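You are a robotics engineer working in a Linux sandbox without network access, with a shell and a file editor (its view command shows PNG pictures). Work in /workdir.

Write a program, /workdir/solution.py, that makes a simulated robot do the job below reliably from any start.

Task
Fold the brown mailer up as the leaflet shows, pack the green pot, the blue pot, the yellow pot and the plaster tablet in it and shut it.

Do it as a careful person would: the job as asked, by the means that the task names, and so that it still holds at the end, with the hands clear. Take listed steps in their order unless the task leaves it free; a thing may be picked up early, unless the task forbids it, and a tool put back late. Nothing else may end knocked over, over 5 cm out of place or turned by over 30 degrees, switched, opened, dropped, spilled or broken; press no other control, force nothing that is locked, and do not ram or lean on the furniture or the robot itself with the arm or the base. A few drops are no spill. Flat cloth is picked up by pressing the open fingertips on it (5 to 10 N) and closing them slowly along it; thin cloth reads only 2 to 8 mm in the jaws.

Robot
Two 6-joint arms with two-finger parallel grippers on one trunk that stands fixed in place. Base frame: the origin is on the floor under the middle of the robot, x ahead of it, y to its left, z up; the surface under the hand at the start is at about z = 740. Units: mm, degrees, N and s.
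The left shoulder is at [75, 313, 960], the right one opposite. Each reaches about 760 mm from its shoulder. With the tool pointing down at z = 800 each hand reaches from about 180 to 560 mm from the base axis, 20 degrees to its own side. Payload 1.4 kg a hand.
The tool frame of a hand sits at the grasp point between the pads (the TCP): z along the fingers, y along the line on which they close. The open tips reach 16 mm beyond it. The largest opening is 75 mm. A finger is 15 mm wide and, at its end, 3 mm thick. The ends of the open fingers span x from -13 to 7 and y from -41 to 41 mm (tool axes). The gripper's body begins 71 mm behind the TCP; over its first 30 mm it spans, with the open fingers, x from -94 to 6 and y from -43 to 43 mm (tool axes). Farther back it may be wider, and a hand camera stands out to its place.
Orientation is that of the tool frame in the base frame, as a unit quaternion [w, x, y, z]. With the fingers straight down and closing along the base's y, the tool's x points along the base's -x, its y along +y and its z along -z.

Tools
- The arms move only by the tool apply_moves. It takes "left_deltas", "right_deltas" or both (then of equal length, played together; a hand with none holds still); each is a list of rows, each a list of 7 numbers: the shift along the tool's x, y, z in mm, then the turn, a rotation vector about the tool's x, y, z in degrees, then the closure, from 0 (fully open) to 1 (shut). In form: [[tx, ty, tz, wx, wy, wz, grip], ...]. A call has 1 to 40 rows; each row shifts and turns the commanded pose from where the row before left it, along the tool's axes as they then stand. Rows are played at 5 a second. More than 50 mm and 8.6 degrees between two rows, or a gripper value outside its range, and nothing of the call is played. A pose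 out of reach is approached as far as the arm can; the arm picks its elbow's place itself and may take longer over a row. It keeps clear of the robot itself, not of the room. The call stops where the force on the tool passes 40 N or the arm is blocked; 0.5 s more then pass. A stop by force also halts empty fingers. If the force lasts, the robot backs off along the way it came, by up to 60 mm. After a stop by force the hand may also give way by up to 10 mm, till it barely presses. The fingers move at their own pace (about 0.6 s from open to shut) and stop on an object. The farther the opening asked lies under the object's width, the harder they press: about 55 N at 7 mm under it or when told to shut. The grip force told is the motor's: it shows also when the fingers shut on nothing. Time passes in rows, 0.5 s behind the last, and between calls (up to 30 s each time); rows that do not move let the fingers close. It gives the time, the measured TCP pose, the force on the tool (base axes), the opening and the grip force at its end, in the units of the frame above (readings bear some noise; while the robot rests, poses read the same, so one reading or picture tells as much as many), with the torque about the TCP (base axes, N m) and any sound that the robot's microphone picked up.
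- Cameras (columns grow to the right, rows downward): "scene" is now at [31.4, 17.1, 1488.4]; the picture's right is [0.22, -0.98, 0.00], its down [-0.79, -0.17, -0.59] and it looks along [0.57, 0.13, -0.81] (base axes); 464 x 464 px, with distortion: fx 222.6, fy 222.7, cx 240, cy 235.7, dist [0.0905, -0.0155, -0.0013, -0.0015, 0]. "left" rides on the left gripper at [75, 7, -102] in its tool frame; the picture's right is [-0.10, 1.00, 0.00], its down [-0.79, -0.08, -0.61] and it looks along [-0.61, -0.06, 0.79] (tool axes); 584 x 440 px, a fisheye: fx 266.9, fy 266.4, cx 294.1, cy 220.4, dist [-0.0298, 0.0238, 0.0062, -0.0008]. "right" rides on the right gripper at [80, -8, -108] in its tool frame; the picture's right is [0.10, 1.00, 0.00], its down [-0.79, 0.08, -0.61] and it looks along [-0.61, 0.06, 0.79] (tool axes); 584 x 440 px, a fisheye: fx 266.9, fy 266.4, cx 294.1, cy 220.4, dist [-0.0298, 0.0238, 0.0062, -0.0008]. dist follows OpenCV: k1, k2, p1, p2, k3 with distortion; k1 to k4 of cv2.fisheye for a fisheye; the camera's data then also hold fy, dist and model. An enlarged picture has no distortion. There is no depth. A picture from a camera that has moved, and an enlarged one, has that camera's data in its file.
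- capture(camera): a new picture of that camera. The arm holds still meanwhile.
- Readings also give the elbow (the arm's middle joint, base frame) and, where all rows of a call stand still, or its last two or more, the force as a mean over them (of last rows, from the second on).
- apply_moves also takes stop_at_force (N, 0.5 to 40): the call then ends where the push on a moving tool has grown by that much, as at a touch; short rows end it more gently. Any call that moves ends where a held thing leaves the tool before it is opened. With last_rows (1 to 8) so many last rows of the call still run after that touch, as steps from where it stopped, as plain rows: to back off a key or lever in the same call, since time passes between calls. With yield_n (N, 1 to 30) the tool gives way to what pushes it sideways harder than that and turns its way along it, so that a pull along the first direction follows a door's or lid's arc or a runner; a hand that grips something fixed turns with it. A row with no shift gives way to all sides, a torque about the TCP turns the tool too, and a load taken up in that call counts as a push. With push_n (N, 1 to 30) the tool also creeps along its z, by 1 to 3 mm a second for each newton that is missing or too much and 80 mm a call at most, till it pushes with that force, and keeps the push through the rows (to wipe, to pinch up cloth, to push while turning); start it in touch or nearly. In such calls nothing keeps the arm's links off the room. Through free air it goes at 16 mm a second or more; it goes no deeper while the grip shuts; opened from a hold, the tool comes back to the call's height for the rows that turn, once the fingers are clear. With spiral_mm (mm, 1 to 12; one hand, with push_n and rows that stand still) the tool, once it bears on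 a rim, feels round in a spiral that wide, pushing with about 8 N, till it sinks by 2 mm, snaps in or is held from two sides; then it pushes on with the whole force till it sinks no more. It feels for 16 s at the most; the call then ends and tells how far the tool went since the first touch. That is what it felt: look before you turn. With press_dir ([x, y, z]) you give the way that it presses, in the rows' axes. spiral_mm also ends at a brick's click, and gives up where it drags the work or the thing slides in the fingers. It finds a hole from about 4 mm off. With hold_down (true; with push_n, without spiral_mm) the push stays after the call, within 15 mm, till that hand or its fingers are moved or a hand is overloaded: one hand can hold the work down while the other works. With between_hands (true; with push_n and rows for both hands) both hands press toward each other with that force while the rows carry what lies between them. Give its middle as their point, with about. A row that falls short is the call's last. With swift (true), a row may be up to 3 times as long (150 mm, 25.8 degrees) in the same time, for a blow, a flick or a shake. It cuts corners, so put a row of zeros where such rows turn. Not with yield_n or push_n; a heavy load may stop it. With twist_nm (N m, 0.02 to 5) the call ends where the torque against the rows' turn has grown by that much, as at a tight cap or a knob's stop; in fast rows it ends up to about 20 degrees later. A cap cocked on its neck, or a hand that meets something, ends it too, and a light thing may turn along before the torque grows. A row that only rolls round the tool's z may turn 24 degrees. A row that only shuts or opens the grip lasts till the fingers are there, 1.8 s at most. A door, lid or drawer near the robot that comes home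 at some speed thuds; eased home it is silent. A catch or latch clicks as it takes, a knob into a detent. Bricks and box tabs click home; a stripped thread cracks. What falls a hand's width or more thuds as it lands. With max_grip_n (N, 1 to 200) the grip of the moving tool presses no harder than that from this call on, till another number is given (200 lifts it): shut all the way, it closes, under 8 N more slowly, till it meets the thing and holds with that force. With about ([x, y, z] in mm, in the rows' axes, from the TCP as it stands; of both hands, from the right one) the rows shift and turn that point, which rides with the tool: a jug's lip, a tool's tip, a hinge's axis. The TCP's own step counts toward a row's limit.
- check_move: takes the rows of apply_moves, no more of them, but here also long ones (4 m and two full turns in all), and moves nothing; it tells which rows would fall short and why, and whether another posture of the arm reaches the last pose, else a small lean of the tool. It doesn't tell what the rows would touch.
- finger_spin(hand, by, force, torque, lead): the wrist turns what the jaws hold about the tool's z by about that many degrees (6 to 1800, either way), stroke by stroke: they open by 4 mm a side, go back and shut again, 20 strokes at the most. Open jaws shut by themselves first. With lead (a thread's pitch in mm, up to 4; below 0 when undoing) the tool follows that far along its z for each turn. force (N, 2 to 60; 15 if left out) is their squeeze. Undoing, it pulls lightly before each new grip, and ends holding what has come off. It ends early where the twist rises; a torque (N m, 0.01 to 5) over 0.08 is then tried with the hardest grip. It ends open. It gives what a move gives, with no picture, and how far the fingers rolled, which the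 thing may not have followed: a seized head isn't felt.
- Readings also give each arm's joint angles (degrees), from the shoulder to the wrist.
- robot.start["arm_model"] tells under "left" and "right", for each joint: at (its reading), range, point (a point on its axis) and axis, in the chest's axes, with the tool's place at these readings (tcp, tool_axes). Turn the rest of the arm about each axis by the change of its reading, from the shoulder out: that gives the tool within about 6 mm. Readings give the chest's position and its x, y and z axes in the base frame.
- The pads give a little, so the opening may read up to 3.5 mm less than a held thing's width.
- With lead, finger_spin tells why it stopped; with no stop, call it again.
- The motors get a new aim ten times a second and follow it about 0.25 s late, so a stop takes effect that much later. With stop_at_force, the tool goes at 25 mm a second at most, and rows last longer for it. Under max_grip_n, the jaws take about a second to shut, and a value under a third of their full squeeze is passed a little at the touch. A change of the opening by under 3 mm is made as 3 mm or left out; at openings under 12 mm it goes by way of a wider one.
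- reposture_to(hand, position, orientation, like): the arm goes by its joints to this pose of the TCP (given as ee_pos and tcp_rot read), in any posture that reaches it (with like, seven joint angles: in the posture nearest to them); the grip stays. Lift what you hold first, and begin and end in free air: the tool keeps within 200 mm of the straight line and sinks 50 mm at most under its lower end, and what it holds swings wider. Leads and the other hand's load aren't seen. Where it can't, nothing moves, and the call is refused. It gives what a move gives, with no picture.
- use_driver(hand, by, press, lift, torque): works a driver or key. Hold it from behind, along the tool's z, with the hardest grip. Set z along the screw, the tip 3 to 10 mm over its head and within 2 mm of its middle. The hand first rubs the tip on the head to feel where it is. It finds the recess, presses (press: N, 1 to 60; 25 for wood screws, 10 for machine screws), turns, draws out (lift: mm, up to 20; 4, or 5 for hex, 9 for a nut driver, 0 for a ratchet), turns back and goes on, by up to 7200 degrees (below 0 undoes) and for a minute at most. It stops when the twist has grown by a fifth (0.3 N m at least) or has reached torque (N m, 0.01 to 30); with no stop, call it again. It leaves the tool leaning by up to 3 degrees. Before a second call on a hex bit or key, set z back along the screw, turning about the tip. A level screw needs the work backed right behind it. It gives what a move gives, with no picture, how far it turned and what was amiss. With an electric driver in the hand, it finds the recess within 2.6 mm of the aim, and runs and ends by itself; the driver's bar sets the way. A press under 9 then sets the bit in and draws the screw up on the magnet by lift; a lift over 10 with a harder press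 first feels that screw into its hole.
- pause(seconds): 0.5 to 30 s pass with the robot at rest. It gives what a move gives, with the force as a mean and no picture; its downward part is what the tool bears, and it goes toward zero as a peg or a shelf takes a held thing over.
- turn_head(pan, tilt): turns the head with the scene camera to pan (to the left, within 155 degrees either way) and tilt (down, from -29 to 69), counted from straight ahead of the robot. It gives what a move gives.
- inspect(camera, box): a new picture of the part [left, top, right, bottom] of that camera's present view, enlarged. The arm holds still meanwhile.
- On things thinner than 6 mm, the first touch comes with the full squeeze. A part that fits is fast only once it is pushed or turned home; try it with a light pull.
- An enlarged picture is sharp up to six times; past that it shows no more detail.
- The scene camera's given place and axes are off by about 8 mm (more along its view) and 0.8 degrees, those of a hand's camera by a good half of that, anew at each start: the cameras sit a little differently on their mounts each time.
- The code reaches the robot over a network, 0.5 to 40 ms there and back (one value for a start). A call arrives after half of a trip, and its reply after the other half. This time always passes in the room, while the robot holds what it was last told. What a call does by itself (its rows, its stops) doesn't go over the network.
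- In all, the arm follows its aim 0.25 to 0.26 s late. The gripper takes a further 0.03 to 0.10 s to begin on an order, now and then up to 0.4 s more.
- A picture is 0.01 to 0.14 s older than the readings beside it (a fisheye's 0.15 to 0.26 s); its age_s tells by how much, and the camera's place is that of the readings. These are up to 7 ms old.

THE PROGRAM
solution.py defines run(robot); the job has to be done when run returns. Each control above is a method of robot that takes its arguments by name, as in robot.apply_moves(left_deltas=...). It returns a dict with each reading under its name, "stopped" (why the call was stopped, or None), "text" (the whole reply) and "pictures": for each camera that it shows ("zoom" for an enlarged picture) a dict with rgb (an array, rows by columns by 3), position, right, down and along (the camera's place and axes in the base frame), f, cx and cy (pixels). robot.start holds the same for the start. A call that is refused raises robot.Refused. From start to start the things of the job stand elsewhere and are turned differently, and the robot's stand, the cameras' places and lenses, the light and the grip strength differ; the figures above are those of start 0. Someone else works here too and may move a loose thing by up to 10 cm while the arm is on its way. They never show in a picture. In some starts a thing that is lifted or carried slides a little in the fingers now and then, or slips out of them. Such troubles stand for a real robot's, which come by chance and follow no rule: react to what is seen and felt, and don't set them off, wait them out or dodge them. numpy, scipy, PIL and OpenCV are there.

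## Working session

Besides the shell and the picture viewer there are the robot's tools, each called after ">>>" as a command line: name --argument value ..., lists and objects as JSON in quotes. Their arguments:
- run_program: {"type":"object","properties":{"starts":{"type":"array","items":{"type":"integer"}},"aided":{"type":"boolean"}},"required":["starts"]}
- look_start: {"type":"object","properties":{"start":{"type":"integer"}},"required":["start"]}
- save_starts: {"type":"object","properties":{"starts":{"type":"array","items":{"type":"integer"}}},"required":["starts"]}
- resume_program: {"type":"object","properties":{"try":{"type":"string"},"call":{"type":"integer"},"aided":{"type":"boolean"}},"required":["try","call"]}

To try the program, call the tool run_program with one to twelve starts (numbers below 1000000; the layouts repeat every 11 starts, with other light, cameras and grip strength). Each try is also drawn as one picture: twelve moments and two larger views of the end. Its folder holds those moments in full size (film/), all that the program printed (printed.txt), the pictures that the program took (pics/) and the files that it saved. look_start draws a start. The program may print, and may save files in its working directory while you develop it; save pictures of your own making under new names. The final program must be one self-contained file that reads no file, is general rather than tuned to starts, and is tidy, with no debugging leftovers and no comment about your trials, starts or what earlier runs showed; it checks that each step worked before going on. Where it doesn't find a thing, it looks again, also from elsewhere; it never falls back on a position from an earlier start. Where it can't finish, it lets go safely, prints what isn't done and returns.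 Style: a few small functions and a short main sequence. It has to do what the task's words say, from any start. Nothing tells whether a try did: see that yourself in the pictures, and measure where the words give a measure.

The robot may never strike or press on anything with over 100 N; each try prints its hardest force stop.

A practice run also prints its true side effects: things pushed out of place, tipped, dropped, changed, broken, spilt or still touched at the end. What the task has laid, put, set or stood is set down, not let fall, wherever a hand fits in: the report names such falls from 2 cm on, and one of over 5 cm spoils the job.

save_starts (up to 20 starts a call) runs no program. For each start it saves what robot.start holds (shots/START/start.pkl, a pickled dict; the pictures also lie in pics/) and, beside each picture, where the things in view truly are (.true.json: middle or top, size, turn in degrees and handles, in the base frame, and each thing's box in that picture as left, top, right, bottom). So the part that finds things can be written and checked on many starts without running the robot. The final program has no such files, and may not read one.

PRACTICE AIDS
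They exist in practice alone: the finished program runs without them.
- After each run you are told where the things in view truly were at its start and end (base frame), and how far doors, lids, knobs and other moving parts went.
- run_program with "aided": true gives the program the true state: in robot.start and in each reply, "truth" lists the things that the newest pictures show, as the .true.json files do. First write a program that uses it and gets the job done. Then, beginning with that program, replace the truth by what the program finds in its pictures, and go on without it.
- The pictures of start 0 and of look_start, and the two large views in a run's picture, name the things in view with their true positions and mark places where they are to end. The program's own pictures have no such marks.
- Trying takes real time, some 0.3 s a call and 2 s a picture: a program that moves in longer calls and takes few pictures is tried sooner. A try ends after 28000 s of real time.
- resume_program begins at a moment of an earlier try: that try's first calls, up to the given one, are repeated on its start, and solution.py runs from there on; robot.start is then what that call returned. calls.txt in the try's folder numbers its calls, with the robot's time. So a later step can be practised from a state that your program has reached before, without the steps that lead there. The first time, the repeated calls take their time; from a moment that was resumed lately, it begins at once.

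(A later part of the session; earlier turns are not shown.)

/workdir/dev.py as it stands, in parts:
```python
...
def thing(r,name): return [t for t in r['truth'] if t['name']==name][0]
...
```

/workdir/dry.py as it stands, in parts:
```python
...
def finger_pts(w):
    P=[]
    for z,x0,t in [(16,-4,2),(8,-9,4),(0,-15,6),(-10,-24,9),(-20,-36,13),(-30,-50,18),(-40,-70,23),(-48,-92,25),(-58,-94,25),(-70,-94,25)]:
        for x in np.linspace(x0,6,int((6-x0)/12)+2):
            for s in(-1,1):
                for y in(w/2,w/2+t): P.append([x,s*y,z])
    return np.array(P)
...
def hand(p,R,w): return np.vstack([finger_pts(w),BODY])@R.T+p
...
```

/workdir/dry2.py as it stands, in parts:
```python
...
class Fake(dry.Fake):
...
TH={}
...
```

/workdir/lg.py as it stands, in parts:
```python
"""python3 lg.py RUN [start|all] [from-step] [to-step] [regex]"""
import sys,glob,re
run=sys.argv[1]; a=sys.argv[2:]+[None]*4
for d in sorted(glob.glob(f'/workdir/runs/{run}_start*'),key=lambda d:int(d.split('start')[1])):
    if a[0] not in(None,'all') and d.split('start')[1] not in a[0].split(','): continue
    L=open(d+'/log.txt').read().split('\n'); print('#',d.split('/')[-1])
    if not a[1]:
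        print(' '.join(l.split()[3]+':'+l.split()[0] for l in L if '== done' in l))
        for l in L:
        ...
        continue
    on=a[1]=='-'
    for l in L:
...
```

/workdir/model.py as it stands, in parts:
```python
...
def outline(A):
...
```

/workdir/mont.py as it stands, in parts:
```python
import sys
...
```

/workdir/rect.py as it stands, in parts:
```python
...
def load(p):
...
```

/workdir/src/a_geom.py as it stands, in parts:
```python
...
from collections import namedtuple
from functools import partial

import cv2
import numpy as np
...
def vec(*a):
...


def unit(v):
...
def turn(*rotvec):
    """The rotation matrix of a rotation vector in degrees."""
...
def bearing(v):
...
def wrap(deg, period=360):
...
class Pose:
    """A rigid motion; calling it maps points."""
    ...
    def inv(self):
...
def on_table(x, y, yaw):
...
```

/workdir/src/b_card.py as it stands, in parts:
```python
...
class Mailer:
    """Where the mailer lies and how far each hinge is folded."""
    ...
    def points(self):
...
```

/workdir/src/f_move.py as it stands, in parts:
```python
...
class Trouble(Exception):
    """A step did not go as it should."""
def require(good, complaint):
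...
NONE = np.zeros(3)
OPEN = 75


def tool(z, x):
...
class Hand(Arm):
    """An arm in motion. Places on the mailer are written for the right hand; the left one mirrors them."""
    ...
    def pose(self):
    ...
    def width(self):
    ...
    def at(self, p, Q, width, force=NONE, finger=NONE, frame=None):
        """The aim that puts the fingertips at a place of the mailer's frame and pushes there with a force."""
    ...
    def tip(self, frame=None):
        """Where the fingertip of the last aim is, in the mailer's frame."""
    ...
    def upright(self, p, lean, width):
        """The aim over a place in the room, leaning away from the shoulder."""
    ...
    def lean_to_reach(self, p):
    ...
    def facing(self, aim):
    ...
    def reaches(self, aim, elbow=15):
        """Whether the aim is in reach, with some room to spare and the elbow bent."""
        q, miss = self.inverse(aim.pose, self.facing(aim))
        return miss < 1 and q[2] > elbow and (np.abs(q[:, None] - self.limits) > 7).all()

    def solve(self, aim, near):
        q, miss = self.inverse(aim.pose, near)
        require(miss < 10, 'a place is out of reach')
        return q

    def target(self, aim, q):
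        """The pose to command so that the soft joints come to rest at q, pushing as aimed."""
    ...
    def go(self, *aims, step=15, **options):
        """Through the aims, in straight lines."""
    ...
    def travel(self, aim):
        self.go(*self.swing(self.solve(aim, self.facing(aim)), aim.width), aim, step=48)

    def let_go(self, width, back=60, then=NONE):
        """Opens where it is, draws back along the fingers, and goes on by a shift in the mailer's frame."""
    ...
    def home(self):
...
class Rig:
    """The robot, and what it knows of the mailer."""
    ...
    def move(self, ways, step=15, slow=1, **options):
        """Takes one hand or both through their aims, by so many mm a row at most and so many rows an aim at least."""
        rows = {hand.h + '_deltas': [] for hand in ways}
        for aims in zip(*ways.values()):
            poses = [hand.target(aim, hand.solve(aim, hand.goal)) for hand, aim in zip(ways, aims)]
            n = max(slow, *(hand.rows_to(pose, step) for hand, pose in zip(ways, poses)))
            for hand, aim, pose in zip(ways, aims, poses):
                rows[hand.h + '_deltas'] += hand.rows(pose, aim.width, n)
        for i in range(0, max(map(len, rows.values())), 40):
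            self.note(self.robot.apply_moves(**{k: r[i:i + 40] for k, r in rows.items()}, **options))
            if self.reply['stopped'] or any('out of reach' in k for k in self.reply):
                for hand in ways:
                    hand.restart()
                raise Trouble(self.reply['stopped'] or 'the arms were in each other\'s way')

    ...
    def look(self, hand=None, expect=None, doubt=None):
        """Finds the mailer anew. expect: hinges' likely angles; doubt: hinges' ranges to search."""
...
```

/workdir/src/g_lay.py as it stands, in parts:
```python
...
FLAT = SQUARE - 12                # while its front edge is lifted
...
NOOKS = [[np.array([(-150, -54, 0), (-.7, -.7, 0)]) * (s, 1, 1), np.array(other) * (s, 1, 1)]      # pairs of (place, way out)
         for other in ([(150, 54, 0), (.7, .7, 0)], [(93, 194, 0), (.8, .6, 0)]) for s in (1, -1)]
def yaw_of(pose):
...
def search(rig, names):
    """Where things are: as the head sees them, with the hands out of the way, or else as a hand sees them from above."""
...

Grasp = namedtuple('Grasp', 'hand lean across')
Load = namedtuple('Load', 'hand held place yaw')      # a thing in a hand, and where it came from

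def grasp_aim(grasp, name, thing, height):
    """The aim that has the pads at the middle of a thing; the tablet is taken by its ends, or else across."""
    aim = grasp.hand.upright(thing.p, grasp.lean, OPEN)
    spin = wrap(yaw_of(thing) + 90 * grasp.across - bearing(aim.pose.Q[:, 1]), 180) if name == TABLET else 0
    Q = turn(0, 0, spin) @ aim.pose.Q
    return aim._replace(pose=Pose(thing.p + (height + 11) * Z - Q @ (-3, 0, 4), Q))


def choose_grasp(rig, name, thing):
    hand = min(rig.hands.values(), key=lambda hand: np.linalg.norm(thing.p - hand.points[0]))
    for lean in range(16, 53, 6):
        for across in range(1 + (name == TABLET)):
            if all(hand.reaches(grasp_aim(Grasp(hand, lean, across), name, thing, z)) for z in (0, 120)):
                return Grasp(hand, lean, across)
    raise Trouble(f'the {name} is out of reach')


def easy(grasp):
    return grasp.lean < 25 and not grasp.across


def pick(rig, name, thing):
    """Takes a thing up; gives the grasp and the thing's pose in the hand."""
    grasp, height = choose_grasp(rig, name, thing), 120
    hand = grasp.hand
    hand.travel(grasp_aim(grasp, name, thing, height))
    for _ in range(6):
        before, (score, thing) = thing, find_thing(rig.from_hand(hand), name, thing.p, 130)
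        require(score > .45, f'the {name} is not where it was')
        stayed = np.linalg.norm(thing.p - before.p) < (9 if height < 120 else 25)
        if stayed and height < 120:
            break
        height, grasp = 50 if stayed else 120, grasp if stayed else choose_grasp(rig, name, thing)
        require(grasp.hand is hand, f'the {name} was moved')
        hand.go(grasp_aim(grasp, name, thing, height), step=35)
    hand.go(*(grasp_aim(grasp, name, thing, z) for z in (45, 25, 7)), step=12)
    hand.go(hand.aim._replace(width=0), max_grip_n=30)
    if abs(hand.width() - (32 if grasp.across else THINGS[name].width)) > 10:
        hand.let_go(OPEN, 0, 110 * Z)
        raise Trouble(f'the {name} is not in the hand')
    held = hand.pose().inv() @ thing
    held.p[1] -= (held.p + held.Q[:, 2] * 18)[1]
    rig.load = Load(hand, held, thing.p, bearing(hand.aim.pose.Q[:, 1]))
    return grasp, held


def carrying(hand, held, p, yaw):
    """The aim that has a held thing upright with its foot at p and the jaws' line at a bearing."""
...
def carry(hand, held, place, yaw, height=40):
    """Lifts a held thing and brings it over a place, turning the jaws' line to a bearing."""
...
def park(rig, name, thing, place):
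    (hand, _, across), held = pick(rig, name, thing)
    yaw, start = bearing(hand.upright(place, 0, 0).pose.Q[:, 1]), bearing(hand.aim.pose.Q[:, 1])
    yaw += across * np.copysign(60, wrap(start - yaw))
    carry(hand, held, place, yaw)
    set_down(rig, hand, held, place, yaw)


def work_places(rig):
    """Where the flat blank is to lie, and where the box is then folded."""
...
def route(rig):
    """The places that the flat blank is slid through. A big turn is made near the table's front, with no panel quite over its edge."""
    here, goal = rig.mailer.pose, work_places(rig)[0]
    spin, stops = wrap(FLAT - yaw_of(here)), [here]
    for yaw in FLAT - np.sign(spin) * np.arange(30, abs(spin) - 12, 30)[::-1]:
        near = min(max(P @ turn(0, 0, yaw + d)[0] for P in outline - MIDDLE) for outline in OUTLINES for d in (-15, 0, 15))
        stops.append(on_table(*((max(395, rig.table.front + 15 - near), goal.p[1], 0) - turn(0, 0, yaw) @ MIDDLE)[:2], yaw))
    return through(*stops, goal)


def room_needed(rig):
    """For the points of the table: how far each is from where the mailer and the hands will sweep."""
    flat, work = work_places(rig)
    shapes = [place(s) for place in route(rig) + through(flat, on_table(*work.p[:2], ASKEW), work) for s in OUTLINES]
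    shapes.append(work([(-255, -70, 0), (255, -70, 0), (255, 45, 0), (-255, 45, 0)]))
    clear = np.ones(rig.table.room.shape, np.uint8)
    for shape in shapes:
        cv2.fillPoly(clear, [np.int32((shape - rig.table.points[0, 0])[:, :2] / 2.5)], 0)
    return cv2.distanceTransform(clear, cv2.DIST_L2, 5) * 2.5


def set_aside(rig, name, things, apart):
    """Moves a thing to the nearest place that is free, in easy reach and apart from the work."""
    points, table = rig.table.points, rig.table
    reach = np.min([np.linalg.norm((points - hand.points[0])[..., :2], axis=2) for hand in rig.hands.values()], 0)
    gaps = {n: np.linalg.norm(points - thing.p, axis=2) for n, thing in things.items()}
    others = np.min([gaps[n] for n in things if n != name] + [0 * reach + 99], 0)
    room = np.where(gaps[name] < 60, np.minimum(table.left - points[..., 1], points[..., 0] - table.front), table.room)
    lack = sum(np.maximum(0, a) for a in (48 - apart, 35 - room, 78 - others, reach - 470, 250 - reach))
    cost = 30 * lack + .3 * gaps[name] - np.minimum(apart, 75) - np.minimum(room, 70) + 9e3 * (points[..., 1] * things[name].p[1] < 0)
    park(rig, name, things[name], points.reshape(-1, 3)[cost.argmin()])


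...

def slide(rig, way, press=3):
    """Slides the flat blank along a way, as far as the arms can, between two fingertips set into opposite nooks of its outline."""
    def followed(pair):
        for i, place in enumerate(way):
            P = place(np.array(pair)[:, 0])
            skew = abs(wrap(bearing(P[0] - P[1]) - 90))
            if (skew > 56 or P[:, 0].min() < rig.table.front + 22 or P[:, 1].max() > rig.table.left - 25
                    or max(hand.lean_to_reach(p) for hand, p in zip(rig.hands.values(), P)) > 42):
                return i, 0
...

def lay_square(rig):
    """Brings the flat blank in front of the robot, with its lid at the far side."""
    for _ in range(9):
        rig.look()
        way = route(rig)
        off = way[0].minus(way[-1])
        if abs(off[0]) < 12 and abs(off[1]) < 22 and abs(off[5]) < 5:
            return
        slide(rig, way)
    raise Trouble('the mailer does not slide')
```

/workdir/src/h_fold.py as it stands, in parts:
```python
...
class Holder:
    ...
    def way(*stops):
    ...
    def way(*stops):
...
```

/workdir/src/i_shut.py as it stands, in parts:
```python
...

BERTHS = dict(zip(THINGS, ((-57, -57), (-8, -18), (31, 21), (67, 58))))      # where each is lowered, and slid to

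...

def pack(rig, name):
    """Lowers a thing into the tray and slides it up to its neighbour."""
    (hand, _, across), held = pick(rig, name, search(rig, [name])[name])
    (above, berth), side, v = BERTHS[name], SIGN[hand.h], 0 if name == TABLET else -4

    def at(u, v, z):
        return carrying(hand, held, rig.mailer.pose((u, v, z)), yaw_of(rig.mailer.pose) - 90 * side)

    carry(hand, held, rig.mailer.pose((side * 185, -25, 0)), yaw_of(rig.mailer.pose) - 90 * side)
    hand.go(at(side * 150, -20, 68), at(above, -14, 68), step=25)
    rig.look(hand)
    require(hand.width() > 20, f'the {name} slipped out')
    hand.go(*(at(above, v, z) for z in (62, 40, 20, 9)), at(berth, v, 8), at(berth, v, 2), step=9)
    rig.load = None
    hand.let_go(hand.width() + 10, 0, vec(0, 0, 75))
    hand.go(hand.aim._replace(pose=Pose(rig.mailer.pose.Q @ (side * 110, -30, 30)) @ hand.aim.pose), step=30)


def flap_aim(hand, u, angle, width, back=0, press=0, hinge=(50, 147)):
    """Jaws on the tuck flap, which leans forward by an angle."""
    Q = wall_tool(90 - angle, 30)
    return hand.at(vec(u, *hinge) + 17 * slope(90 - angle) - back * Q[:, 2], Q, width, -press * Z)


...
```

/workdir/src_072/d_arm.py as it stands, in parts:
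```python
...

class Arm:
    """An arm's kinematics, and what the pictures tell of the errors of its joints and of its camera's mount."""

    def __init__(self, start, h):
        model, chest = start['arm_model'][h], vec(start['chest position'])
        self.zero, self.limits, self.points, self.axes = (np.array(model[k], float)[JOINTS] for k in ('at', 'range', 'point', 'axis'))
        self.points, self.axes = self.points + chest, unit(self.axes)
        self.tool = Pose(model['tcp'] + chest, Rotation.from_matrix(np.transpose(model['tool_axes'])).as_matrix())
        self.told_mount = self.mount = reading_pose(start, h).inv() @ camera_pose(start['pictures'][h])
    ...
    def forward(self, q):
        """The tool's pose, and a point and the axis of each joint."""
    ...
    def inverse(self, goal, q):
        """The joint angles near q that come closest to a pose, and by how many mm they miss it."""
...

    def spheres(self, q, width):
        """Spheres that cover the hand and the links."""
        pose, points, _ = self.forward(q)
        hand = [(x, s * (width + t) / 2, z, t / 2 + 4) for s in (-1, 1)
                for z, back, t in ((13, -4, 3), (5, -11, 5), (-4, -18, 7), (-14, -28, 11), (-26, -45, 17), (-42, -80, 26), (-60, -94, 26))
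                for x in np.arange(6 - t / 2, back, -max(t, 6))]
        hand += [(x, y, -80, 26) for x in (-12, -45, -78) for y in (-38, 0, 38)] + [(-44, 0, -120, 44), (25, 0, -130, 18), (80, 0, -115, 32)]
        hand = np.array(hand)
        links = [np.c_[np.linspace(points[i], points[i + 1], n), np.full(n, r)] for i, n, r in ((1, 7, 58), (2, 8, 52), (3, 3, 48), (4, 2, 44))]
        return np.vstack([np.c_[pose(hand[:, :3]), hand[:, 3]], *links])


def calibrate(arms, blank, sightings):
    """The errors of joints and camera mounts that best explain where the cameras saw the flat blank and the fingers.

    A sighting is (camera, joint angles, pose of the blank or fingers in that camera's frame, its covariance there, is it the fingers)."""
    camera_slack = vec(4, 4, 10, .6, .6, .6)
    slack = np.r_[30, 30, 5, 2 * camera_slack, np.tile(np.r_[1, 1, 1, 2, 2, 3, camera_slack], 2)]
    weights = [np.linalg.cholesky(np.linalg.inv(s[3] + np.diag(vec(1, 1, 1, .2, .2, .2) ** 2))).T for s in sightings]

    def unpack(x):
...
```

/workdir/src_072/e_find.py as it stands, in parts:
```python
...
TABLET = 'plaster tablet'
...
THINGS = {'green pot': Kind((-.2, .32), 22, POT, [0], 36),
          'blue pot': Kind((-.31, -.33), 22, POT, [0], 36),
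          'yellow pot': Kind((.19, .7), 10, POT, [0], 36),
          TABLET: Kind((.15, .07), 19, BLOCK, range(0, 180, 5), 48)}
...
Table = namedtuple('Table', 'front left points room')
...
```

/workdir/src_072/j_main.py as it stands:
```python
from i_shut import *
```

View /workdir/m.png

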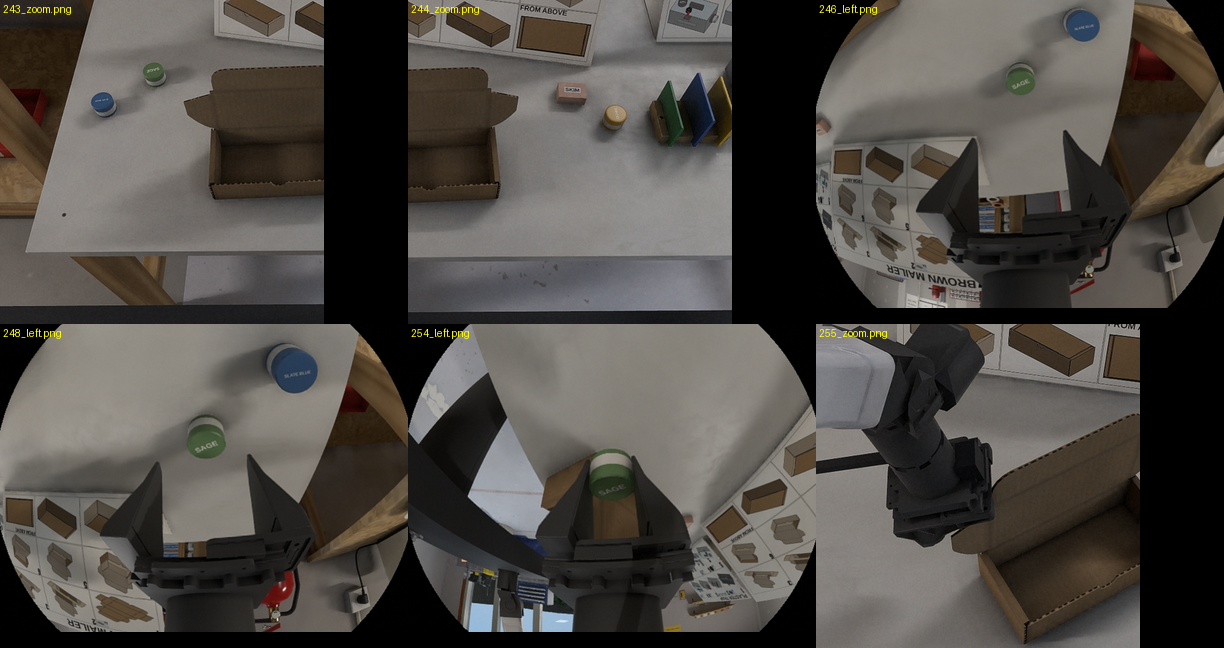

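```bash
cd /workdir; python3 lg.py 074 9 survey | head -22; python3 lg.py 074 8 survey | head -9;  python3 lg.py 074 10 clear | head -22 | cut -c1-90
```

```text
# 074_start9
35@69 . pick 118 r [330 -165 118] off [0 -1 0] w75.0 F 5 
37@70 . pick 127 r [333 -166 48] off [-2 -2 -1] w75.0 F 3 
39@72 . pick 128 r [334 -167 5] off [0 -2 -1] w75.0 F 3 
40@75 . pick 129 r [334 -167 5] off [1 -2 -2] w34.9 F 3 
41@76 . carry 148 r [420 -203 44] off [-41 17 -1] w15.5 F 2 
41@76 TROUBLE clear stopped in row 5 (right hand): the held thing left the tool; the commanded pose is now the
42@76 PRINT ('making room: stopped in row 5 (right hand): the held thing left the tool; the commanded pose is now the measured one',)
44@80 . withdraw 137 r [371 -207 160] off [0 -2 0] w24.0 F 4 
45@82 . withdraw 138 r [491 -245 200] off [-1 -2 -1] w74.6 F 4 
50@86 . pick 118 r [340 -164 118] off [-1 1 0] w74.6 F 3 
52@87 . pick 127 r [343 -165 48] off [-1 -1 -1] w74.6 F 4 
54@89 . pick 128 r [345 -166 5] off [-1 -4 -2] w74.6 F 4 
55@91 . pick 129 r [345 -166 5] off [-2 -5 -4] w34.7 F 1 
56@93 . carry 148 r [391 -196 42] off [-1 1 0] w34.7 F 4 
57@95 ! right hand out of reach, approached as far as the arm can row 7 (row 7: the arm would meet the robot's body; short by 4.0 mm and 0.0 degrees)
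57@95 . set_down 153 r [391 -196 1] off [0 -3 10] w34.7 F 2 
57@95 TROUBLE clear the arms were in each other's way
58@95 PRINT ("making room: the arms were in each other's way",)
60@97 . put_back 10 r [391 -199 72] off [-1 -3 -4] w34.7 F 3 
61@99 . carry 148 r [344 -171 72] off [-1 -6 -6] w34.7 F 6 
62@102 . set_down 153 r [344 -171 1] off [-1 -4 0] w34.7 F 13 
# 074_start8
35@71 . pick 118 r [262 164 118] off [-1 3 4] w75.0 F 2 
37@73 . pick 127 r [262 164 48] off [1 0 -1] w75.0 F 3 
39@75 . pick 128 r [264 164 5] off [2 -1 -2] w75.0 F 3 
40@77 . pick 129 r [264 164 5] off [3 -1 -3] w47.5 F 3 
41@80 . carry 148 r [348 220 42] off [-30 -20 0] w17.5 F 3 
41@80 TROUBLE clear stopped in row 10 (right hand): the held thing left the tool; the commanded pose is now th
42@80 PRINT ('making room: stopped in row 10 (right hand): the held thing left the tool; the commanded pose is now the measured one',)
44@84 . withdraw 137 r [331 183 159] off [0 0 1] w24.0 F 4 
# 074_start10
84@136 look raise_walls - q0.98 [554 -7 62] err [-0.2 0.1 0. ] 
85@136 look lay_square - q0.97 [554 -7 62] err [-0.3 0.1 0. ] 
86@140 . slide 254 l [-107 205 55] off [-2 -2 -3] w0.0 F 3 
87@143 . slide 254 r [-163 -67 55] off [1 2 -1] w0.0 F 5 
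88@146 . slide 255 l [-91 193 0] off [-15 12 2] w0.0 F 10 
88@146 . slide 255 r [-149 -53 0] off [-10 -9 3] w0.0 F 8 
89@154 . slide 256 l [-99 89 0] off [-1 -2 6] w0.0 F 10 
89@154 . slide 256 r [-235 166 0] off [0 -5 3] w0.0 F 4 
90@156 . slide 258 l [-107 205 55] off [0 0 -2] w0.0 F 9 
90@156 . slide 258 r [-163 -67 55] off [1 0 0] w0.0 F 2 
91@156 look lay_square - q0.98 [446 -73 5] err [0. 0.5 -0.1] 
92@159 . slide 254 l [107 205 55] off [-2 1 0] w0.0 F 3 
93@163 . slide 254 r [163 -67 55] off [-2 3 -3] w0.0 F 2 
94@165 . slide 255 l [91 193 0] off [15 14 4] w0.0 F 16 
94@165 . slide 255 r [149 -53 0] off [10 -9 5] w0.0 F 13 
95@169 . slide 256 l [-161 93 -1] off [217 126 6] w0.0 F 2 
95@169 . slide 256 r [-130 -89 1] off [231 -16 6] w0.0 F 6 
95@169 TROUBLE walls stopped in row 15 (left hand): the force on the tool passed its limit
96@169 PRINT ('raising the front and back walls: stopped in row 15 (left hand): the force 
97@172 . withdraw 137 l [90 241 112] off [-1 1 -1] w24.0 F 5 
98@176 . withdraw 138 l [110 485 201] off [0 1 -4] w74.6 F 8 Exception ignored on flushing sys.stdout:
BrokenPipeError: [Errno 32] Broken pipe
```

```bash
cd /workdir; cat > t17.py <<'E'
from dry2 import *
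f=Fake(0); rig=Rig(f); left,right=rig.hands[L],rig.hands[R]
def gap(hand,aim):
    q,m=hand.inverse(aim.pose,hand.facing(aim)); S=hand.spheres(q,aim.width); n=len(S)-20
    S=np.delete(S,range(n,n+7),0)
    d=np.linalg.norm(np.maximum(0,np.maximum(vec(-60,-380,880)-S[:,:3],S[:,:3]-(150,380,925))),axis=1)-S[:,3]
    return round(d.min()),int(d.argmin()-len(S)),np.round(S[d.argmin()]).tolist()
for x in(274,290,300,306,312,330,350):
    print(x,[gap(right,grasp_aim(Grasp(right,l,0),'green pot',on_table(x,-301,0),7))[:2] for l in(-2,4,10,16,22)])
print(gap(right,grasp_aim(Grasp(right,16,0),'green pot',on_table(306,-301,0),11)),gap(right,grasp_aim(Grasp(right,16,0),'green pot',on_table(312,-240,0),5)))
for p in((550,-150),(400,-140),(330,-50),(600,-100)):
  for lean in(0,10,20,30):
    a=right.upright(vec(*p,740),lean,0); q,m=right.inverse(a.pose,right.facing(a))
    if m>1: continue
    _,P,A=right.forward(q); Jm=np.cross(A,a.pose(a.tip)-P).T/1000; C=Jm@np.diag(1/SPRING)@Jm.T*1000; r=unit((vec(*p,0)-right.points[0])*(1,1,0))
    print(p,lean,'Czz %.1f Crz %.1f Crr %.1f'%(C[2,2],r@C@Z,r@C@r))
E
python3 t17.py
```

```text
274 [(13, -14), (2, -14), (-3, -14), (1, -14), (11, -14)]
290 [(29, -14), (18, -14), (10, -14), (9, -14), (15, -14)]
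300 [(39, -14), (28, -14), (19, -14), (16, -14), (19, -14)]
306 [(45, -14), (34, -14), (25, -14), (21, -14), (23, -14)]
312 [(51, -14), (39, -14), (31, -14), (26, -14), (27, -14)]
330 [(69, -14), (57, -14), (48, -14), (42, -14), (40, -14)]
350 [(89, -14), (77, -14), (67, -14), (61, -14), (57, -14)]
(19, -14, [193.0, -301.0, 854.0, 32.0]) (30, -14, [202.0, -266.0, 848.0, 32.0])
(550, -150) 10 Czz 3.8 Crz 2.3 Crr 8.6
(550, -150) 20 Czz 4.2 Crz 3.8 Crr 8.8
(550, -150) 30 Czz 4.9 Crz 5.0 Crr 8.5
(400, -140) 0 Czz 2.1 Crz 0.6 Crr 9.2
(400, -140) 10 Czz 2.0 Crz 2.0 Crr 9.6
(400, -140) 20 Czz 2.4 Crz 3.3 Crr 9.6
(400, -140) 30 Czz 3.0 Crz 4.5 Crr 9.1
(330, -50) 0 Czz 2.0 Crz 0.6 Crr 9.2
(330, -50) 10 Czz 2.0 Crz 2.0 Crr 9.7
(330, -50) 20 Czz 2.3 Crz 3.3 Crr 9.7
(330, -50) 30 Czz 3.0 Crz 4.4 Crr 9.2
(600, -100) 20 Czz 5.2 Crz 3.7 Crr 8.1
(600, -100) 30 Czz 6.0 Crz 5.1 Crr 8.0
```

```bash
cd /workdir; python3 - <<'E'
def sub(f,a,b):
    s=open(f).read(); assert s.count(a)==1,(f,a,s.count(a)); open(f,'w').write(s.replace(a,b))
sub('src/f_move.py','''        """Whether the aim is in reach, with some room to spare and the elbow bent."""
        q, miss = self.inverse(aim.pose, self.facing(aim))
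        return miss < 1 and q[2] > elbow and (np.abs(q[:, None] - self.limits) > 7).all()''','''        """Whether the aim is in reach, with some room to spare, the elbow bent and the hand clear of the shoulders."""
        q, miss = self.inverse(aim.pose, self.facing(aim))
        hand = self.spheres(q, aim.width)[:-20]
        gap = np.hypot(np.maximum(0, hand[:, 0] - SHOULDERS[0]), np.maximum(0, SHOULDERS[1] - hand[:, 2])) - hand[:, 3]
        return miss < 1 and q[2] > elbow and (np.abs(q[:, None] - self.limits) > 7).all() and gap.min() > 28''')
sub('src/f_move.py',"OPEN = 75\n","OPEN = 75\nSHOULDERS = 150, 880              # x and z of the front lower edge of the plate that bears the arms\n")
sub('src/f_move.py','''        for aims in zip(*ways.values()):
            poses = [hand.target(aim, hand.solve(aim, hand.goal)) for hand, aim in zip(ways, aims)]
''','''        postures = [list(accumulate(aims, hand.solve, initial=hand.goal))[1:] for hand, aims in ways.items()]
        for aims, qs in zip(zip(*ways.values()), zip(*postures)):
            poses = [hand.target(aim, q) for hand, aim, q in zip(ways, aims, qs)]
''')
sub('src/f_move.py',"def solve(self, aim, near):","def solve(self, near, aim):")
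sub('src/f_move.py',"self.solve(aim, self.facing(aim))","self.solve(self.facing(aim), aim)")
sub('src/a_geom.py',"from functools import partial\n","from functools import partial\nfrom itertools import accumulate, product\n")
s=open('src/g_lay.py').read()
a=s.index('def grasp_aim('); b=s.index('def pick(')
s=s[:a]+'''def grasp_aim(grasp, name, thing, height):
    """The aim that has the pads at the middle of a thing; without a twist, the tablet is taken by its ends."""
    aim = grasp.hand.upright(thing.p, grasp.lean, OPEN)
    Q = turn(0, 0, grasp.twist + (name == TABLET) * wrap(yaw_of(thing) - bearing(aim.pose.Q[:, 1]), 180)) @ aim.pose.Q
    return aim._replace(pose=Pose(thing.p + (height + 11) * Z - Q @ (-3, 0, 4), Q))


def choose_grasp(rig, name, thing):
    hand = min(rig.hands.values(), key=lambda hand: np.linalg.norm(thing.p - hand.points[0]))
    for lean, twist in product((16, 22, 8, 28, 34, 40, 46, 52), (0, 180, -180, 90, -90) if name == TABLET else (0, 45, -45, 80, -80)):
        if all(hand.reaches(grasp_aim(Grasp(hand, lean, twist), name, thing, z)) for z in (0, 60, 120)):
            return Grasp(hand, lean, twist)
    raise Trouble(f'the {name} is out of reach')


def easy(grasp):
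    return 12 < grasp.lean < 25 and abs(grasp.twist) != 90


'''+s[b:]
s=s.replace("'hand lean across'","'hand lean twist'").replace("(32 if grasp.across else THINGS[name].width)","(32 if abs(grasp.twist) == 90 else THINGS[name].width)")
s=s.replace('''    (hand, _, across), held = pick(rig, name, thing)
    yaw, start = bearing(hand.upright(place, 0, 0).pose.Q[:, 1]), bearing(hand.aim.pose.Q[:, 1])
    yaw += across * np.copysign(60, wrap(start - yaw))
''','''    (hand, _, twist), held = pick(rig, name, thing)
    yaw, start = bearing(hand.upright(place, 0, 0).pose.Q[:, 1]), bearing(hand.aim.pose.Q[:, 1])
    yaw += (abs(twist) == 90) * np.copysign(60, wrap(start - yaw))
''')
s=s.replace("reach - 470, 250 - reach))","reach - 470, 335 - points[..., 0]))")
s=s.replace('''    shapes.append(work([(-255, -70, 0), (255, -70, 0), (255, 45, 0), (-255, 45, 0)]))
''','''    shapes += [work([(-u, -70, 0), (u, -70, 0), (u, v, 0), (-u, v, 0)]) for u, v in ((255, 45), (170, 260))]
''')
s=s.replace('''    for yaw in FLAT - np.sign(spin) * np.arange(30, abs(spin) - 12, 30)[::-1]:
''','''    for yaw in np.linspace(FLAT - spin, FLAT, int(abs(spin) / 30) + 1)[:-1] if abs(spin) > 45 else ():
''')
a=s.index('def slide('); b=s.index('def lay_square(')
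s=s[:a]+'''def slide(rig, way):
    """Slides the flat blank along a way, as far as the arms can, between two fingertips set into opposite nooks of its outline."""
    def over(hand, p):
        return hand.upright(p, hand.lean_to_reach(p) + 4, 0)

    def followed(pair):
        for i, place in enumerate(way):
            P = place(np.array(pair)[:, 0])
            skew = abs(wrap(bearing(P[0] - P[1]) - 90))
            if (skew > 60 or P[:, 0].min() < rig.table.front + 20 or P[:, 1].max() > rig.table.left - 25
                    or not all(hand.reaches(over(hand, p)) for hand, p in zip(hands, P))):
                return i, 0
        return len(way), -skew

    def aims(*stops):
        return {hand: [over(hand, place(nook + gap * out + z * Z)) for place, gap, z in stops] for hand, (nook, out) in zip(hands, pair)}

    def skim(place, gap):
        """Just in touch with the table: tips that press on it dig in."""
        rig.move({hand: [aim._replace(pose=Pose((hand.tip()[2] - 3) * Z) @ aim.pose)] for hand, (aim,) in aims((place, gap, 0)).items()}, 12)

    hands = list(rig.hands.values())
    pair = max((pair[::k] for pair in NOOKS for k in (1, -1)), key=followed)
    first, *way = way[:max(1, followed(pair)[0])]
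    require(way, 'the mailer lies out of reach')
    for hand, (aim,) in aims((first, 16, 55)).items():
        hand.travel(aim)
    rig.move(aims(*[(first, 16, z) for z in (35, 22, 14, 9, 5, 1, -3)]), 25)
    for place in [first, *way[(len(way) - 1) % 2::2]]:
        skim(place, -5)
    rig.mailer = Mailer(way[-1], rig.mailer.angles)
    rig.move(aims((way[-1], 6, 6), (way[-1], 14, 14), (way[-1], 16, 55)), 25)


'''+s[b:]
s=s.replace("if abs(off[0]) < 12 and abs(off[1]) < 22 and abs(off[5]) < 5:","if abs(off[0]) < 14 and abs(off[1]) < 25 and abs(off[5]) < 7:")
open('src/g_lay.py','w').write(s)
sub('src/i_shut.py','''    (hand, _, across), held = pick(rig, name, search(rig, [name])[name])
''','''    thing = search(rig, [name])[name]
    (hand, _, _), held = pick(rig, name, thing)
''')
sub('src/i_shut.py','''    carry(hand, held, rig.mailer.pose((side * 185, -25, 0)), yaw_of(rig.mailer.pose) - 90 * side)
    hand.go(at(side * 150, -20, 68), at(above, -14, 68), step=25)
''','''    start = rig.mailer.pose.inv()(rig.load.place)
    if abs(start[0]) < 235 and start[1] > -10:
        carry(hand, held, rig.mailer.pose((side * 240, start[1], 0)), rig.load.yaw)
    carry(hand, held, rig.mailer.pose((side * 235, -35, 0)), yaw_of(rig.mailer.pose) - 90 * side)
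    hand.go(at(side * 190, -30, 68), at(above, -16, 68), step=25)
''')
sub('src/i_shut.py','''    thing = search(rig, [name])[name]
    (hand, _, _), held = pick(rig, name, thing)
''','''    (hand, _, _), held = pick(rig, name, search(rig, [name])[name])
''')
E
cat > t14.py <<'E'
from dry2 import *
LAY={0:(416,61,-94,275,420),1:(437,119,-81,315,475),2:(436,67,-69,255,410),3:(546,142,94,315,400),4:(490,81,-116,365,470),5:(441,-25,-90,320,340),6:(400,-26,-118,220,365),7:(482,59,135,300,300),8:(362,94,-127,225,420),9:(374,130,-73,230,460),10:(557,-10,61,260,300)}
s0=G.slide
def sl(rig,way):
    s0(rig,way); print('  ',np.round([*rig.mailer.pose(MIDDLE)[:2],yaw_of(rig.mailer.pose)]),round(rig.robot.t),end='')
G.slide=sl
Hand.tip=lambda s,frame=None:vec(40,-100,2)
rng=np.random.default_rng(int(sys.argv[1]))
for k,(x,y,yaw,fr,le) in LAY.items():
    d=rng.normal(size=3)*(15,25,8)*(int(sys.argv[1])>0)
    f=Fake(0); f.phys=False; rig=Rig(f); rig.table=Table(fr,le,None,None); rig.mailer=Mailer(on_table(x+d[0],y+d[1],yaw+d[2])); print(k,d,end=':')
    for h in rig.hands.values(): h.home()
    try: lay_square(rig)
    except Trouble as e: print('TROUBLE',e,end='')
    print()
E
python3 t14.py 0; python3 t14.py 1;  python3 t14.py 2 | grep -B1 TROU
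```

```text
0 [ 0. -0.  0.]:   [ 444.   31. -102.] 17
1 [ 0. -0.  0.]:   [ 484.   31. -102.] 19
2 [ 0.  0. -0.]:   [ 444.   31. -102.] 20
3 [-0. -0.  0.]:   [483.  40. 165.] 27   [ 484.   31. -102.] 49
4 [-0. -0. -0.]:   [ 534.   31. -102.] 17
5 [-0. -0. -0.]:   [ 489.  -24. -102.] 17
6 [ 0.  0. -0.]:   [ 444.    1. -102.] 17
7 [ 0. -0.  0.]:   [ 476.  -30. -179.] 22   [ 469.  -39. -102.] 42
8 [ 0.  0. -0.]:   [ 444.   31. -102.] 18
9 [-0. -0.  0.]:   [ 444.   31. -102.] 19
10 [-0. -0. -0.]:   [432. -30.   1.] 25   [ 444.  -39. -102.] 49
0 [ 5.2 20.5  2.6]:   [ 444.   31. -102.] 17
1 [-19.5  22.6   3.6]:   [ 484.   31. -102.] 19
2 [-8.1 14.5  2.9]:   [ 444.   31. -102.] 20
3 [4.4 0.7 4.4]:   [487.  40. 168.] 27   [ 484.   31. -102.] 49
4 [-11.   -4.1  -3.9]:   [ 534.   31. -102.] 17
5 [ 9.   1.  -2.3]:   [ 489.  -24. -102.] 16
6 [-11.7  -6.4   0.1]:   [ 444.    1. -102.] 17
7 [-4.1 32.4  8.1]:   [ 476.  -30. -179.] 21   [ 469.  -39. -102.] 41
8 [-40.7 -47.2  -1.4]:   [ 444.   31. -102.] 18
9 [-6.3  5.3  1.7]:   [ 444.   31. -102.] 19
10 [ 31.8 -27.8  -3. ]:   [432. -30.  -1.] 26   [ 444.  -39. -102.] 50
```

```bash
cd /workdir; python3 dry2.py 400 25; cat > t18.py <<'E'
from dry2 import *
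import dry2
F.SPRING=D.SPRING*1e9; F.FRICTION=D.FRICTION*0
TRAY={'front':88,'back':88,'lid':3,**{f'{h} {n}':a for h in(L,R) for n,a in(('outer',90),('top',82),('inner',98),('front ear',90),('back ear',90))}}
t0=Hand.target; worst={}
def t1(hand,aim,q):
    f=sys._getframe(1)
    while f.f_code.co_name in('go','travel','move','let_go','home','<listcomp>'): f=f.f_back
    card=hand.rig.mailer.points()
    for a in np.linspace(hand.goal,q,4):
        S=hand.spheres(a,max(aim.width,getattr(hand,'holding',0))); d=cdist(S[:,:3],card).min(1)-S[:,3]; k=(f.f_code.co_name,f.f_lineno)
        worst[k]=min(worst.get(k,(99,)),(round(d.min()),int(d.argmin()-len(S))))
    return t0(hand,aim,q)
Hand.target=t1
for y in(25,-45):
 for name,(u,v),yaw in(('green pot',(-217,192),0),('blue pot',(-290,100),0),('green pot',(-290,-110),0),('yellow pot',(245,160),0),('yellow pot',(330,-60),0),(TABLET,(215,150),-90),(TABLET,(300,-80),-30),(TABLET,(300,50),40)):
    f=Fake(0); rig=dry2.RIG=Rig(f); rig.table=Table(275,y+370,None,None); work=work_places(rig)[1]; rig.mailer=Mailer(work,TRAY); worst.clear()
    TH[name]=on_table(*work((u,v,0))[:2],yaw)
    try: g=choose_grasp(rig,name,TH[name]); pack(rig,name); print(y,name,u,v,g[1:],{k:w for k,w in worst.items() if w[0]<12})
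    except Trouble as e: print(y,name,u,v,'TROUBLE',e)
E
python3 t18.py
```

```text
cmd 400.0 25.0 (0, 0, 0) calls 149 time 395
phys 400.0 25.0 (0, 0, 0) calls 149 time 369
25 green pot -217 192 (16, 0) {('pack', 33): (-1, -27), ('pack', 36): (-27, -3), ('pack', 38): (-27, -3), ('pack', 39): (-11, -24)}
25 blue pot -290 100 (16, 0) {('pack', 33): (-7, -30), ('pack', 36): (-25, -3), ('pack', 38): (-25, -3), ('pack', 39): (-11, -24)}
25 green pot -290 -110 (16, 45) {('pack', 33): (-1, -27), ('pack', 36): (-27, -3), ('pack', 38): (-27, -3), ('pack', 39): (-11, -24)}
25 yellow pot 245 160 (16, 0) {('pack', 33): (-4, -26), ('pack', 36): (-23, -3), ('pack', 38): (-23, -3), ('pack', 39): (-11, -26)}
25 yellow pot 330 -60 (16, 0) {('pack', 33): (-4, -26), ('pack', 36): (-23, -3), ('pack', 38): (-23, -3), ('pack', 39): (-11, -26)}
25 plaster tablet 215 150 (16, 0) {('pack', 33): (0, -26), ('pack', 36): (-28, -3), ('pack', 38): (-28, -3), ('pack', 39): (-15, -26)}
25 plaster tablet 300 -80 (16, 0) {('pack', 33): (0, -26), ('pack', 36): (-28, -3), ('pack', 38): (-28, -3), ('pack', 39): (-15, -26)}
25 plaster tablet 300 50 (16, 0) {('pack', 33): (0, -26), ('pack', 36): (-28, -3), ('pack', 38): (-28, -3), ('pack', 39): (-15, -26)}
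-45 green pot -217 192 (22, 0) {('pack', 33): (-1, -24), ('pack', 36): (-24, -3), ('pack', 38): (-24, -3), ('pack', 39): (-11, -27)}
-45 blue pot -290 100 (16, 0) {('pack', 33): (-8, -24), ('pack', 36): (-22, -3), ('pack', 38): (-22, -3), ('pack', 39): (-11, -24)}
-45 green pot -290 -110 (16, -45) {('pack', 33): (-2, -27), ('pack', 36): (-23, -3), ('pack', 38): (-23, -3), ('pack', 39): (-11, -24)}
-45 yellow pot 245 160 (16, 0) {('pack', 33): (-4, -26), ('pack', 36): (-26, -3), ('pack', 38): (-26, -3), ('pack', 39): (-11, -26)}
-45 yellow pot 330 -60 (16, 0) {('pack', 33): (-4, -26), ('pack', 36): (-26, -3), ('pack', 38): (-26, -3), ('pack', 39): (-11, -26)}
-45 plaster tablet 215 150 (16, 0) {('pack', 33): (0, -26), ('pack', 36): (-31, -3), ('pack', 38): (-31, -3), ('pack', 39): (-15, -26)}
-45 plaster tablet 300 -80 (16, 0) {('pack', 33): (0, -26), ('pack', 36): (-31, -3), ('pack', 38): (-31, -3), ('pack', 39): (-15, -26)}
-45 plaster tablet 300 50 (16, 0) {('pack', 33): (0, -26), ('pack', 36): (-31, -3), ('pack', 38): (-31, -3), ('pack', 39): (-15, -26)}
```

```bash
cd /workdir; cat > t19.py <<'E'
from dry2 import *
f=Fake(0); rig=Rig(f); M=on_table(400,25,-90)
for h,u in((L,-57),(L,-8),(R,31),(R,67)):
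  hand=rig.hands[h]
  for lean in(16,22):
   for off in(0,20):
    th=on_table(430,300*-SIGN[h],0); a=grasp_aim(Grasp(hand,lean,0),'green pot',th,7); held=a.pose.inv()@th
    a=carrying(hand,held,M((u,-4,2)),-90-(90+off)*SIGN[h]); q,m=hand.inverse(a.pose,hand.facing(a)); _,P,_=hand.forward(q)
    print(h,u,lean,off,np.round(M.inv()(P[3:])).astype(int).tolist(),np.round(q))
E
python3 t19.py; python3 - <<'E'
import pickle,numpy as np
s=pickle.load(open('/workdir/shots/0/start.pkl','rb')); m=s['arm_model']['left']; print(np.round(m['point']).tolist(),np.round(m['tcp']))
E
python3 mont.py m.png 2 0.8 runs/074_start0/pics/274_zoom.png runs/074_start0/pics/190_zoom.png
```

```text
left -57 16 0 [[-70, -14, 268], [-44, 29, 201], [-55, -4, 161]] [ 32.  39. 103.  29.  76. -57.]
left -57 16 20 [[-73, -20, 267], [-44, 26, 204], [-55, -3, 161]] [ 32.  38. 105.  24.  80. -37.]
left -57 22 0 [[-90, -17, 266], [-64, 30, 201], [-70, -4, 160]] [ 30.  37. 107.  24.  71. -58.]
left -57 22 20 [[-92, -32, 264], [-62, 20, 205], [-69, -8, 160]] [ 31.  35. 111.  16.  76. -37.]
left -8 16 0 [[-23, -14, 268], [8, 27, 202], [-6, -4, 161]] [ 38.  44.  94.  32.  77. -51.]
left -8 16 20 [[-26, -20, 267], [8, 24, 204], [-6, -3, 161]] [ 38.  43.  96.  27.  82. -31.]
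left -8 22 0 [[-44, -18, 265], [-11, 27, 202], [-21, -4, 160]] [ 36.  42.  99.  26.  72. -52.]
left -8 22 20 [[-46, -32, 263], [-10, 17, 206], [-20, -8, 160]] [ 37.  40. 103.  18.  78. -31.]
right 31 16 0 [[47, -14, 268], [13, 26, 202], [29, -4, 161]] [ 40.  47.  88.  34.  78. -48.]
right 31 16 20 [[50, -20, 267], [13, 23, 205], [29, -3, 161]] [ 41.  46.  90.  29.  82. -28.]
right 31 22 0 [[68, -18, 265], [33, 26, 203], [44, -4, 161]] [ 39.  44.  94.  27.  73. -49.]
right 31 22 20 [[71, -32, 263], [31, 16, 206], [43, -8, 161]] [ 39.  42.  98.  20.  79. -29.]
right 67 16 0 [[82, -14, 268], [51, 27, 202], [65, -4, 161]] [ 37.  43.  96.  31.  77. -52.]
right 67 16 20 [[84, -20, 267], [51, 24, 204], [65, -3, 161]] [ 37.  42.  98.  27.  81. -32.]
right 67 22 0 [[102, -18, 265], [71, 28, 202], [80, -4, 161]] [ 35.  41. 101.  26.  72. -53.]
right 67 22 20 [[105, -32, 263], [69, 18, 206], [79, -8, 161]] [ 36.  39. 105.  18.  78. -32.]
[[60.0, 300.0, -41.0], [75.0, 313.0, 0.0], [75.0, 313.0, 0.0], [153.0, 384.0, 242.0], [341.0, 553.0, 233.0], [371.0, 580.0, 160.0], [341.0, 554.0, 124.0]] [298. 556.  -7.]
```

View /workdir/m.png

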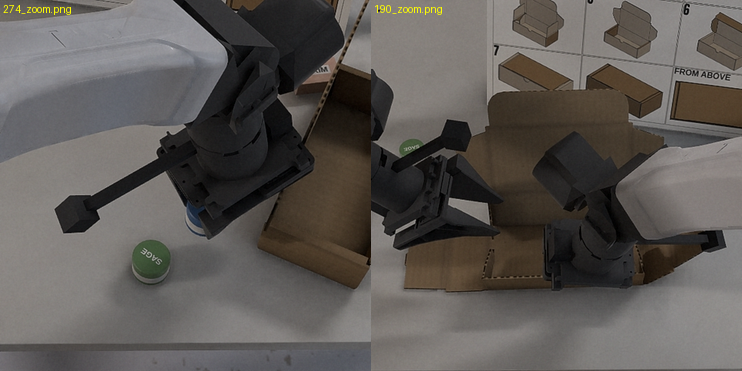

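```bash
cd /workdir; python3 - <<'E'
def sub(f,a,b):
    s=open(f).read(); assert s.count(a)==1,(f,a,s.count(a)); open(f,'w').write(s.replace(a,b))
s=open('src/d_arm.py').read()
a=s.index('    def spheres('); b=s.index('def calibrate(')
s=s[:a]+'''    def spheres(self, q, width):
        """Spheres that cover the hand, the links and the wrist's motor."""
        pose, points, axes = self.forward(q)
        links = [np.c_[np.linspace(points[i], points[i + 1], n), np.full(n, r)] for i, n, r in ((1, 7, 58), (2, 8, 52), (3, 3, 48), (4, 2, 44))]
        motor = points[4] + 25 * axes[4] * np.sign(axes[4] @ (points[4] - points[5]))
        return np.vstack([hand_spheres(pose, width), *links, (*motor, 38)])


'''+s[b:]
s=s.replace('''class Arm:''','''def hand_spheres(pose, width):
    fingers = [(x, s * (width + t) / 2, z, t / 2 + 4) for s in (-1, 1)
               for z, back, t in ((13, -4, 3), (5, -11, 5), (-4, -18, 7), (-14, -28, 11), (-26, -45, 17), (-42, -80, 26), (-60, -94, 26))
               for x in np.arange(6 - t / 2, back, -max(t, 6))]
    body = [(x, y, -80, 26) for x in (-12, -45, -78) for y in (-38, 0, 38)] + [(-44, 0, -120, 44), (25, 0, -130, 18), (80, 0, -115, 32)]
    spheres = np.array(fingers + body)
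    return np.c_[pose(spheres[:, :3]), spheres[:, 3]]


class Arm:''')
open('src/d_arm.py','w').write(s)
sub('src/f_move.py',"hand = self.spheres(q, aim.width)[:-20]","hand = hand_spheres(aim.pose, aim.width)")
sub('src/g_lay.py',"(16, 22, 8, 28, 34, 40, 46, 52)","(24, 30, 16, 8, 36, 42, 48, 54)")
sub('src/g_lay.py',"12 < grasp.lean < 25","20 < grasp.lean < 33")
s=open('src/i_shut.py').read()
a=s.index('def pack('); b=s.index('def flap_aim(')
s=s[:a]+'''def pack(rig, name):
    """Brings a thing round the lid's wing and lowers it into the tray, with the wrist leaning away from the lid."""
    (hand, _, _), held = pick(rig, name, search(rig, [name])[name])
    side, berth, start = SIGN[hand.h], BERTHS[name], rig.mailer.pose.inv()(rig.load.place)
    yaw = yaw_of(rig.mailer.pose) - side * (108 if name == TABLET else 115)

    def at(u, v, z):
        return carrying(hand, held, rig.mailer.pose((u, v, z)), yaw)

    if abs(start[0]) < 235 and start[1] > -10:
        carry(hand, held, rig.mailer.pose((side * 240, start[1], 0)), rig.load.yaw)
    carry(hand, held, rig.mailer.pose((side * 235, -35, 0)), yaw)
    hand.go(at(side * 190, -30, 68), at(berth, -14, 68), step=25)
    rig.look(hand)
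    require(hand.width() > 20, f'the {name} slipped out')
    hand.go(*(at(berth, -2, z) for z in (62, 40, 20, 9, 1)), step=9)
    rig.load = None
    hand.let_go(hand.width() + 10, 0, vec(0, 0, 75))
    hand.go(hand.aim._replace(pose=Pose(rig.mailer.pose.Q @ (side * 200 - berth, -30, 20)) @ hand.aim.pose), step=30)


'''+s[b:]
s=s.replace("BERTHS = dict(zip(THINGS, ((-57, -57), (-8, -18), (31, 21), (67, 58))))      # where each is lowered, and slid to","BERTHS = dict(zip(THINGS, (66, 25, -66, -21)))      # along the tray")
open('src/i_shut.py','w').write(s)
E
cat > t19.py <<'E'
from dry2 import *
f=Fake(0); rig=Rig(f)
TRAY={'front':88,'back':88,'lid':3,**{f'{h} {n}':a for h in(L,R) for n,a in(('outer',90),('top',82),('inner',98),('front ear',90),('back ear',90))}}
for x,y in((400,25),(435,-45)):
 M=on_table(x,y,-90); card=Mailer(M,TRAY).points()
 for h,u,off in((L,66,25),(L,25,25),(R,-66,25),(R,-21,18)):
  hand=rig.hands[h]
  for lean in(24,30):
    th=on_table(430,300*-SIGN[h],0); a=grasp_aim(Grasp(hand,lean,0),'green pot',th,7); held=a.pose.inv()@th
    a=carrying(hand,held,M((u,-2,1)),-90-(90+off)*SIGN[h]); q,m=hand.inverse(a.pose,hand.facing(a)); _,P,A=hand.forward(q)
    ax=A[4]*np.sign(A[4]@(P[4]-P[5])); d=card-P[4]; t=d@ax; r=np.linalg.norm(d-t[:,None]*ax,axis=1)
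    g=np.hypot(np.maximum(0,np.maximum(-t-5,t-46)),np.maximum(0,r-29)); g=np.where(g>0,g,r-29)
    w=(48 if off==18 else 36)+10; Fp=M.inv()(a.pose(dry.finger_pts(w))); low=Fp[Fp[:,2]<56]
    print(x,y,h,u,lean,'motor gap %.0f'%g.min(),'fingers u',low[:,0].min().round(),low[:,0].max().round(),'v',low[:,1].min().round(),low[:,1].max().round(),'hand gap',cdist(a.pose(dry.BODY),card).min().round(),round(m),np.round(q))
E
python3 t19.py
```

```text
400 25 left 66 24 motor gap 4 fingers u 23.0 100.0 v -55.0 39.0 hand gap 5.0 0 [ 44.  47.  91.  20.  82. -19.]
400 25 left 66 30 motor gap 9 fingers u 20.0 90.0 v -56.0 34.0 hand gap 3.0 0 [ 43.  44.  99.   9.  79. -19.]
400 25 left 25 24 motor gap -0 fingers u -18.0 59.0 v -55.0 39.0 hand gap 6.0 0 [ 40.  42. 100.  16.  80. -23.]
400 25 left 25 30 motor gap 6 fingers u -21.0 49.0 v -56.0 34.0 hand gap 2.0 0 [ 39.  39. 107.   6.  77. -23.]
400 25 right -66 24 motor gap 8 fingers u -100.0 -23.0 v -55.0 39.0 hand gap 5.0 0 [ 48.  54.  77.  26.  83. -15.]
400 25 right -66 30 motor gap 12 fingers u -90.0 -20.0 v -56.0 34.0 hand gap 1.0 0 [ 47.  50.  87.  14.  81. -15.]
400 25 right -21 24 motor gap -1 fingers u -53.0 20.0 v -60.0 44.0 hand gap 6.0 0 [ 44.  48.  88.  22.  79. -26.]
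400 25 right -21 30 motor gap 4 fingers u -43.0 23.0 v -61.0 41.0 hand gap 2.0 0 [ 43.  45.  96.  12.  76. -26.]
435 -45 left 66 24 motor gap 6 fingers u 23.0 100.0 v -55.0 39.0 hand gap 5.0 0 [ 47.  63.  58.  35.  83. -17.]
435 -45 left 66 30 motor gap 11 fingers u 20.0 90.0 v -56.0 34.0 hand gap 3.0 0 [ 46.  58.  71.  22.  81. -17.]
435 -45 left 25 24 motor gap 2 fingers u -18.0 59.0 v -55.0 39.0 hand gap 6.0 0 [ 43.  56.  73.  29.  81. -20.]
435 -45 left 25 30 motor gap 9 fingers u -21.0 49.0 v -56.0 34.0 hand gap 2.0 0 [ 43.  52.  83.  17.  79. -20.]
435 -45 right -66 24 motor gap 1 fingers u -100.0 -23.0 v -55.0 39.0 hand gap 5.0 0 [ 39.  49.  86.  23.  80. -24.]
435 -45 right -66 30 motor gap 6 fingers u -90.0 -20.0 v -56.0 34.0 hand gap 1.0 0 [ 38.  46.  94.  13.  77. -24.]
435 -45 right -21 24 motor gap -6 fingers u -53.0 20.0 v -60.0 44.0 hand gap 6.0 0 [ 34.  45.  93.  22.  76. -35.]
435 -45 right -21 30 motor gap -3 fingers u -43.0 23.0 v -61.0 41.0 hand gap 2.0 0 [ 33.  43. 100.  13.  71. -35.]
```

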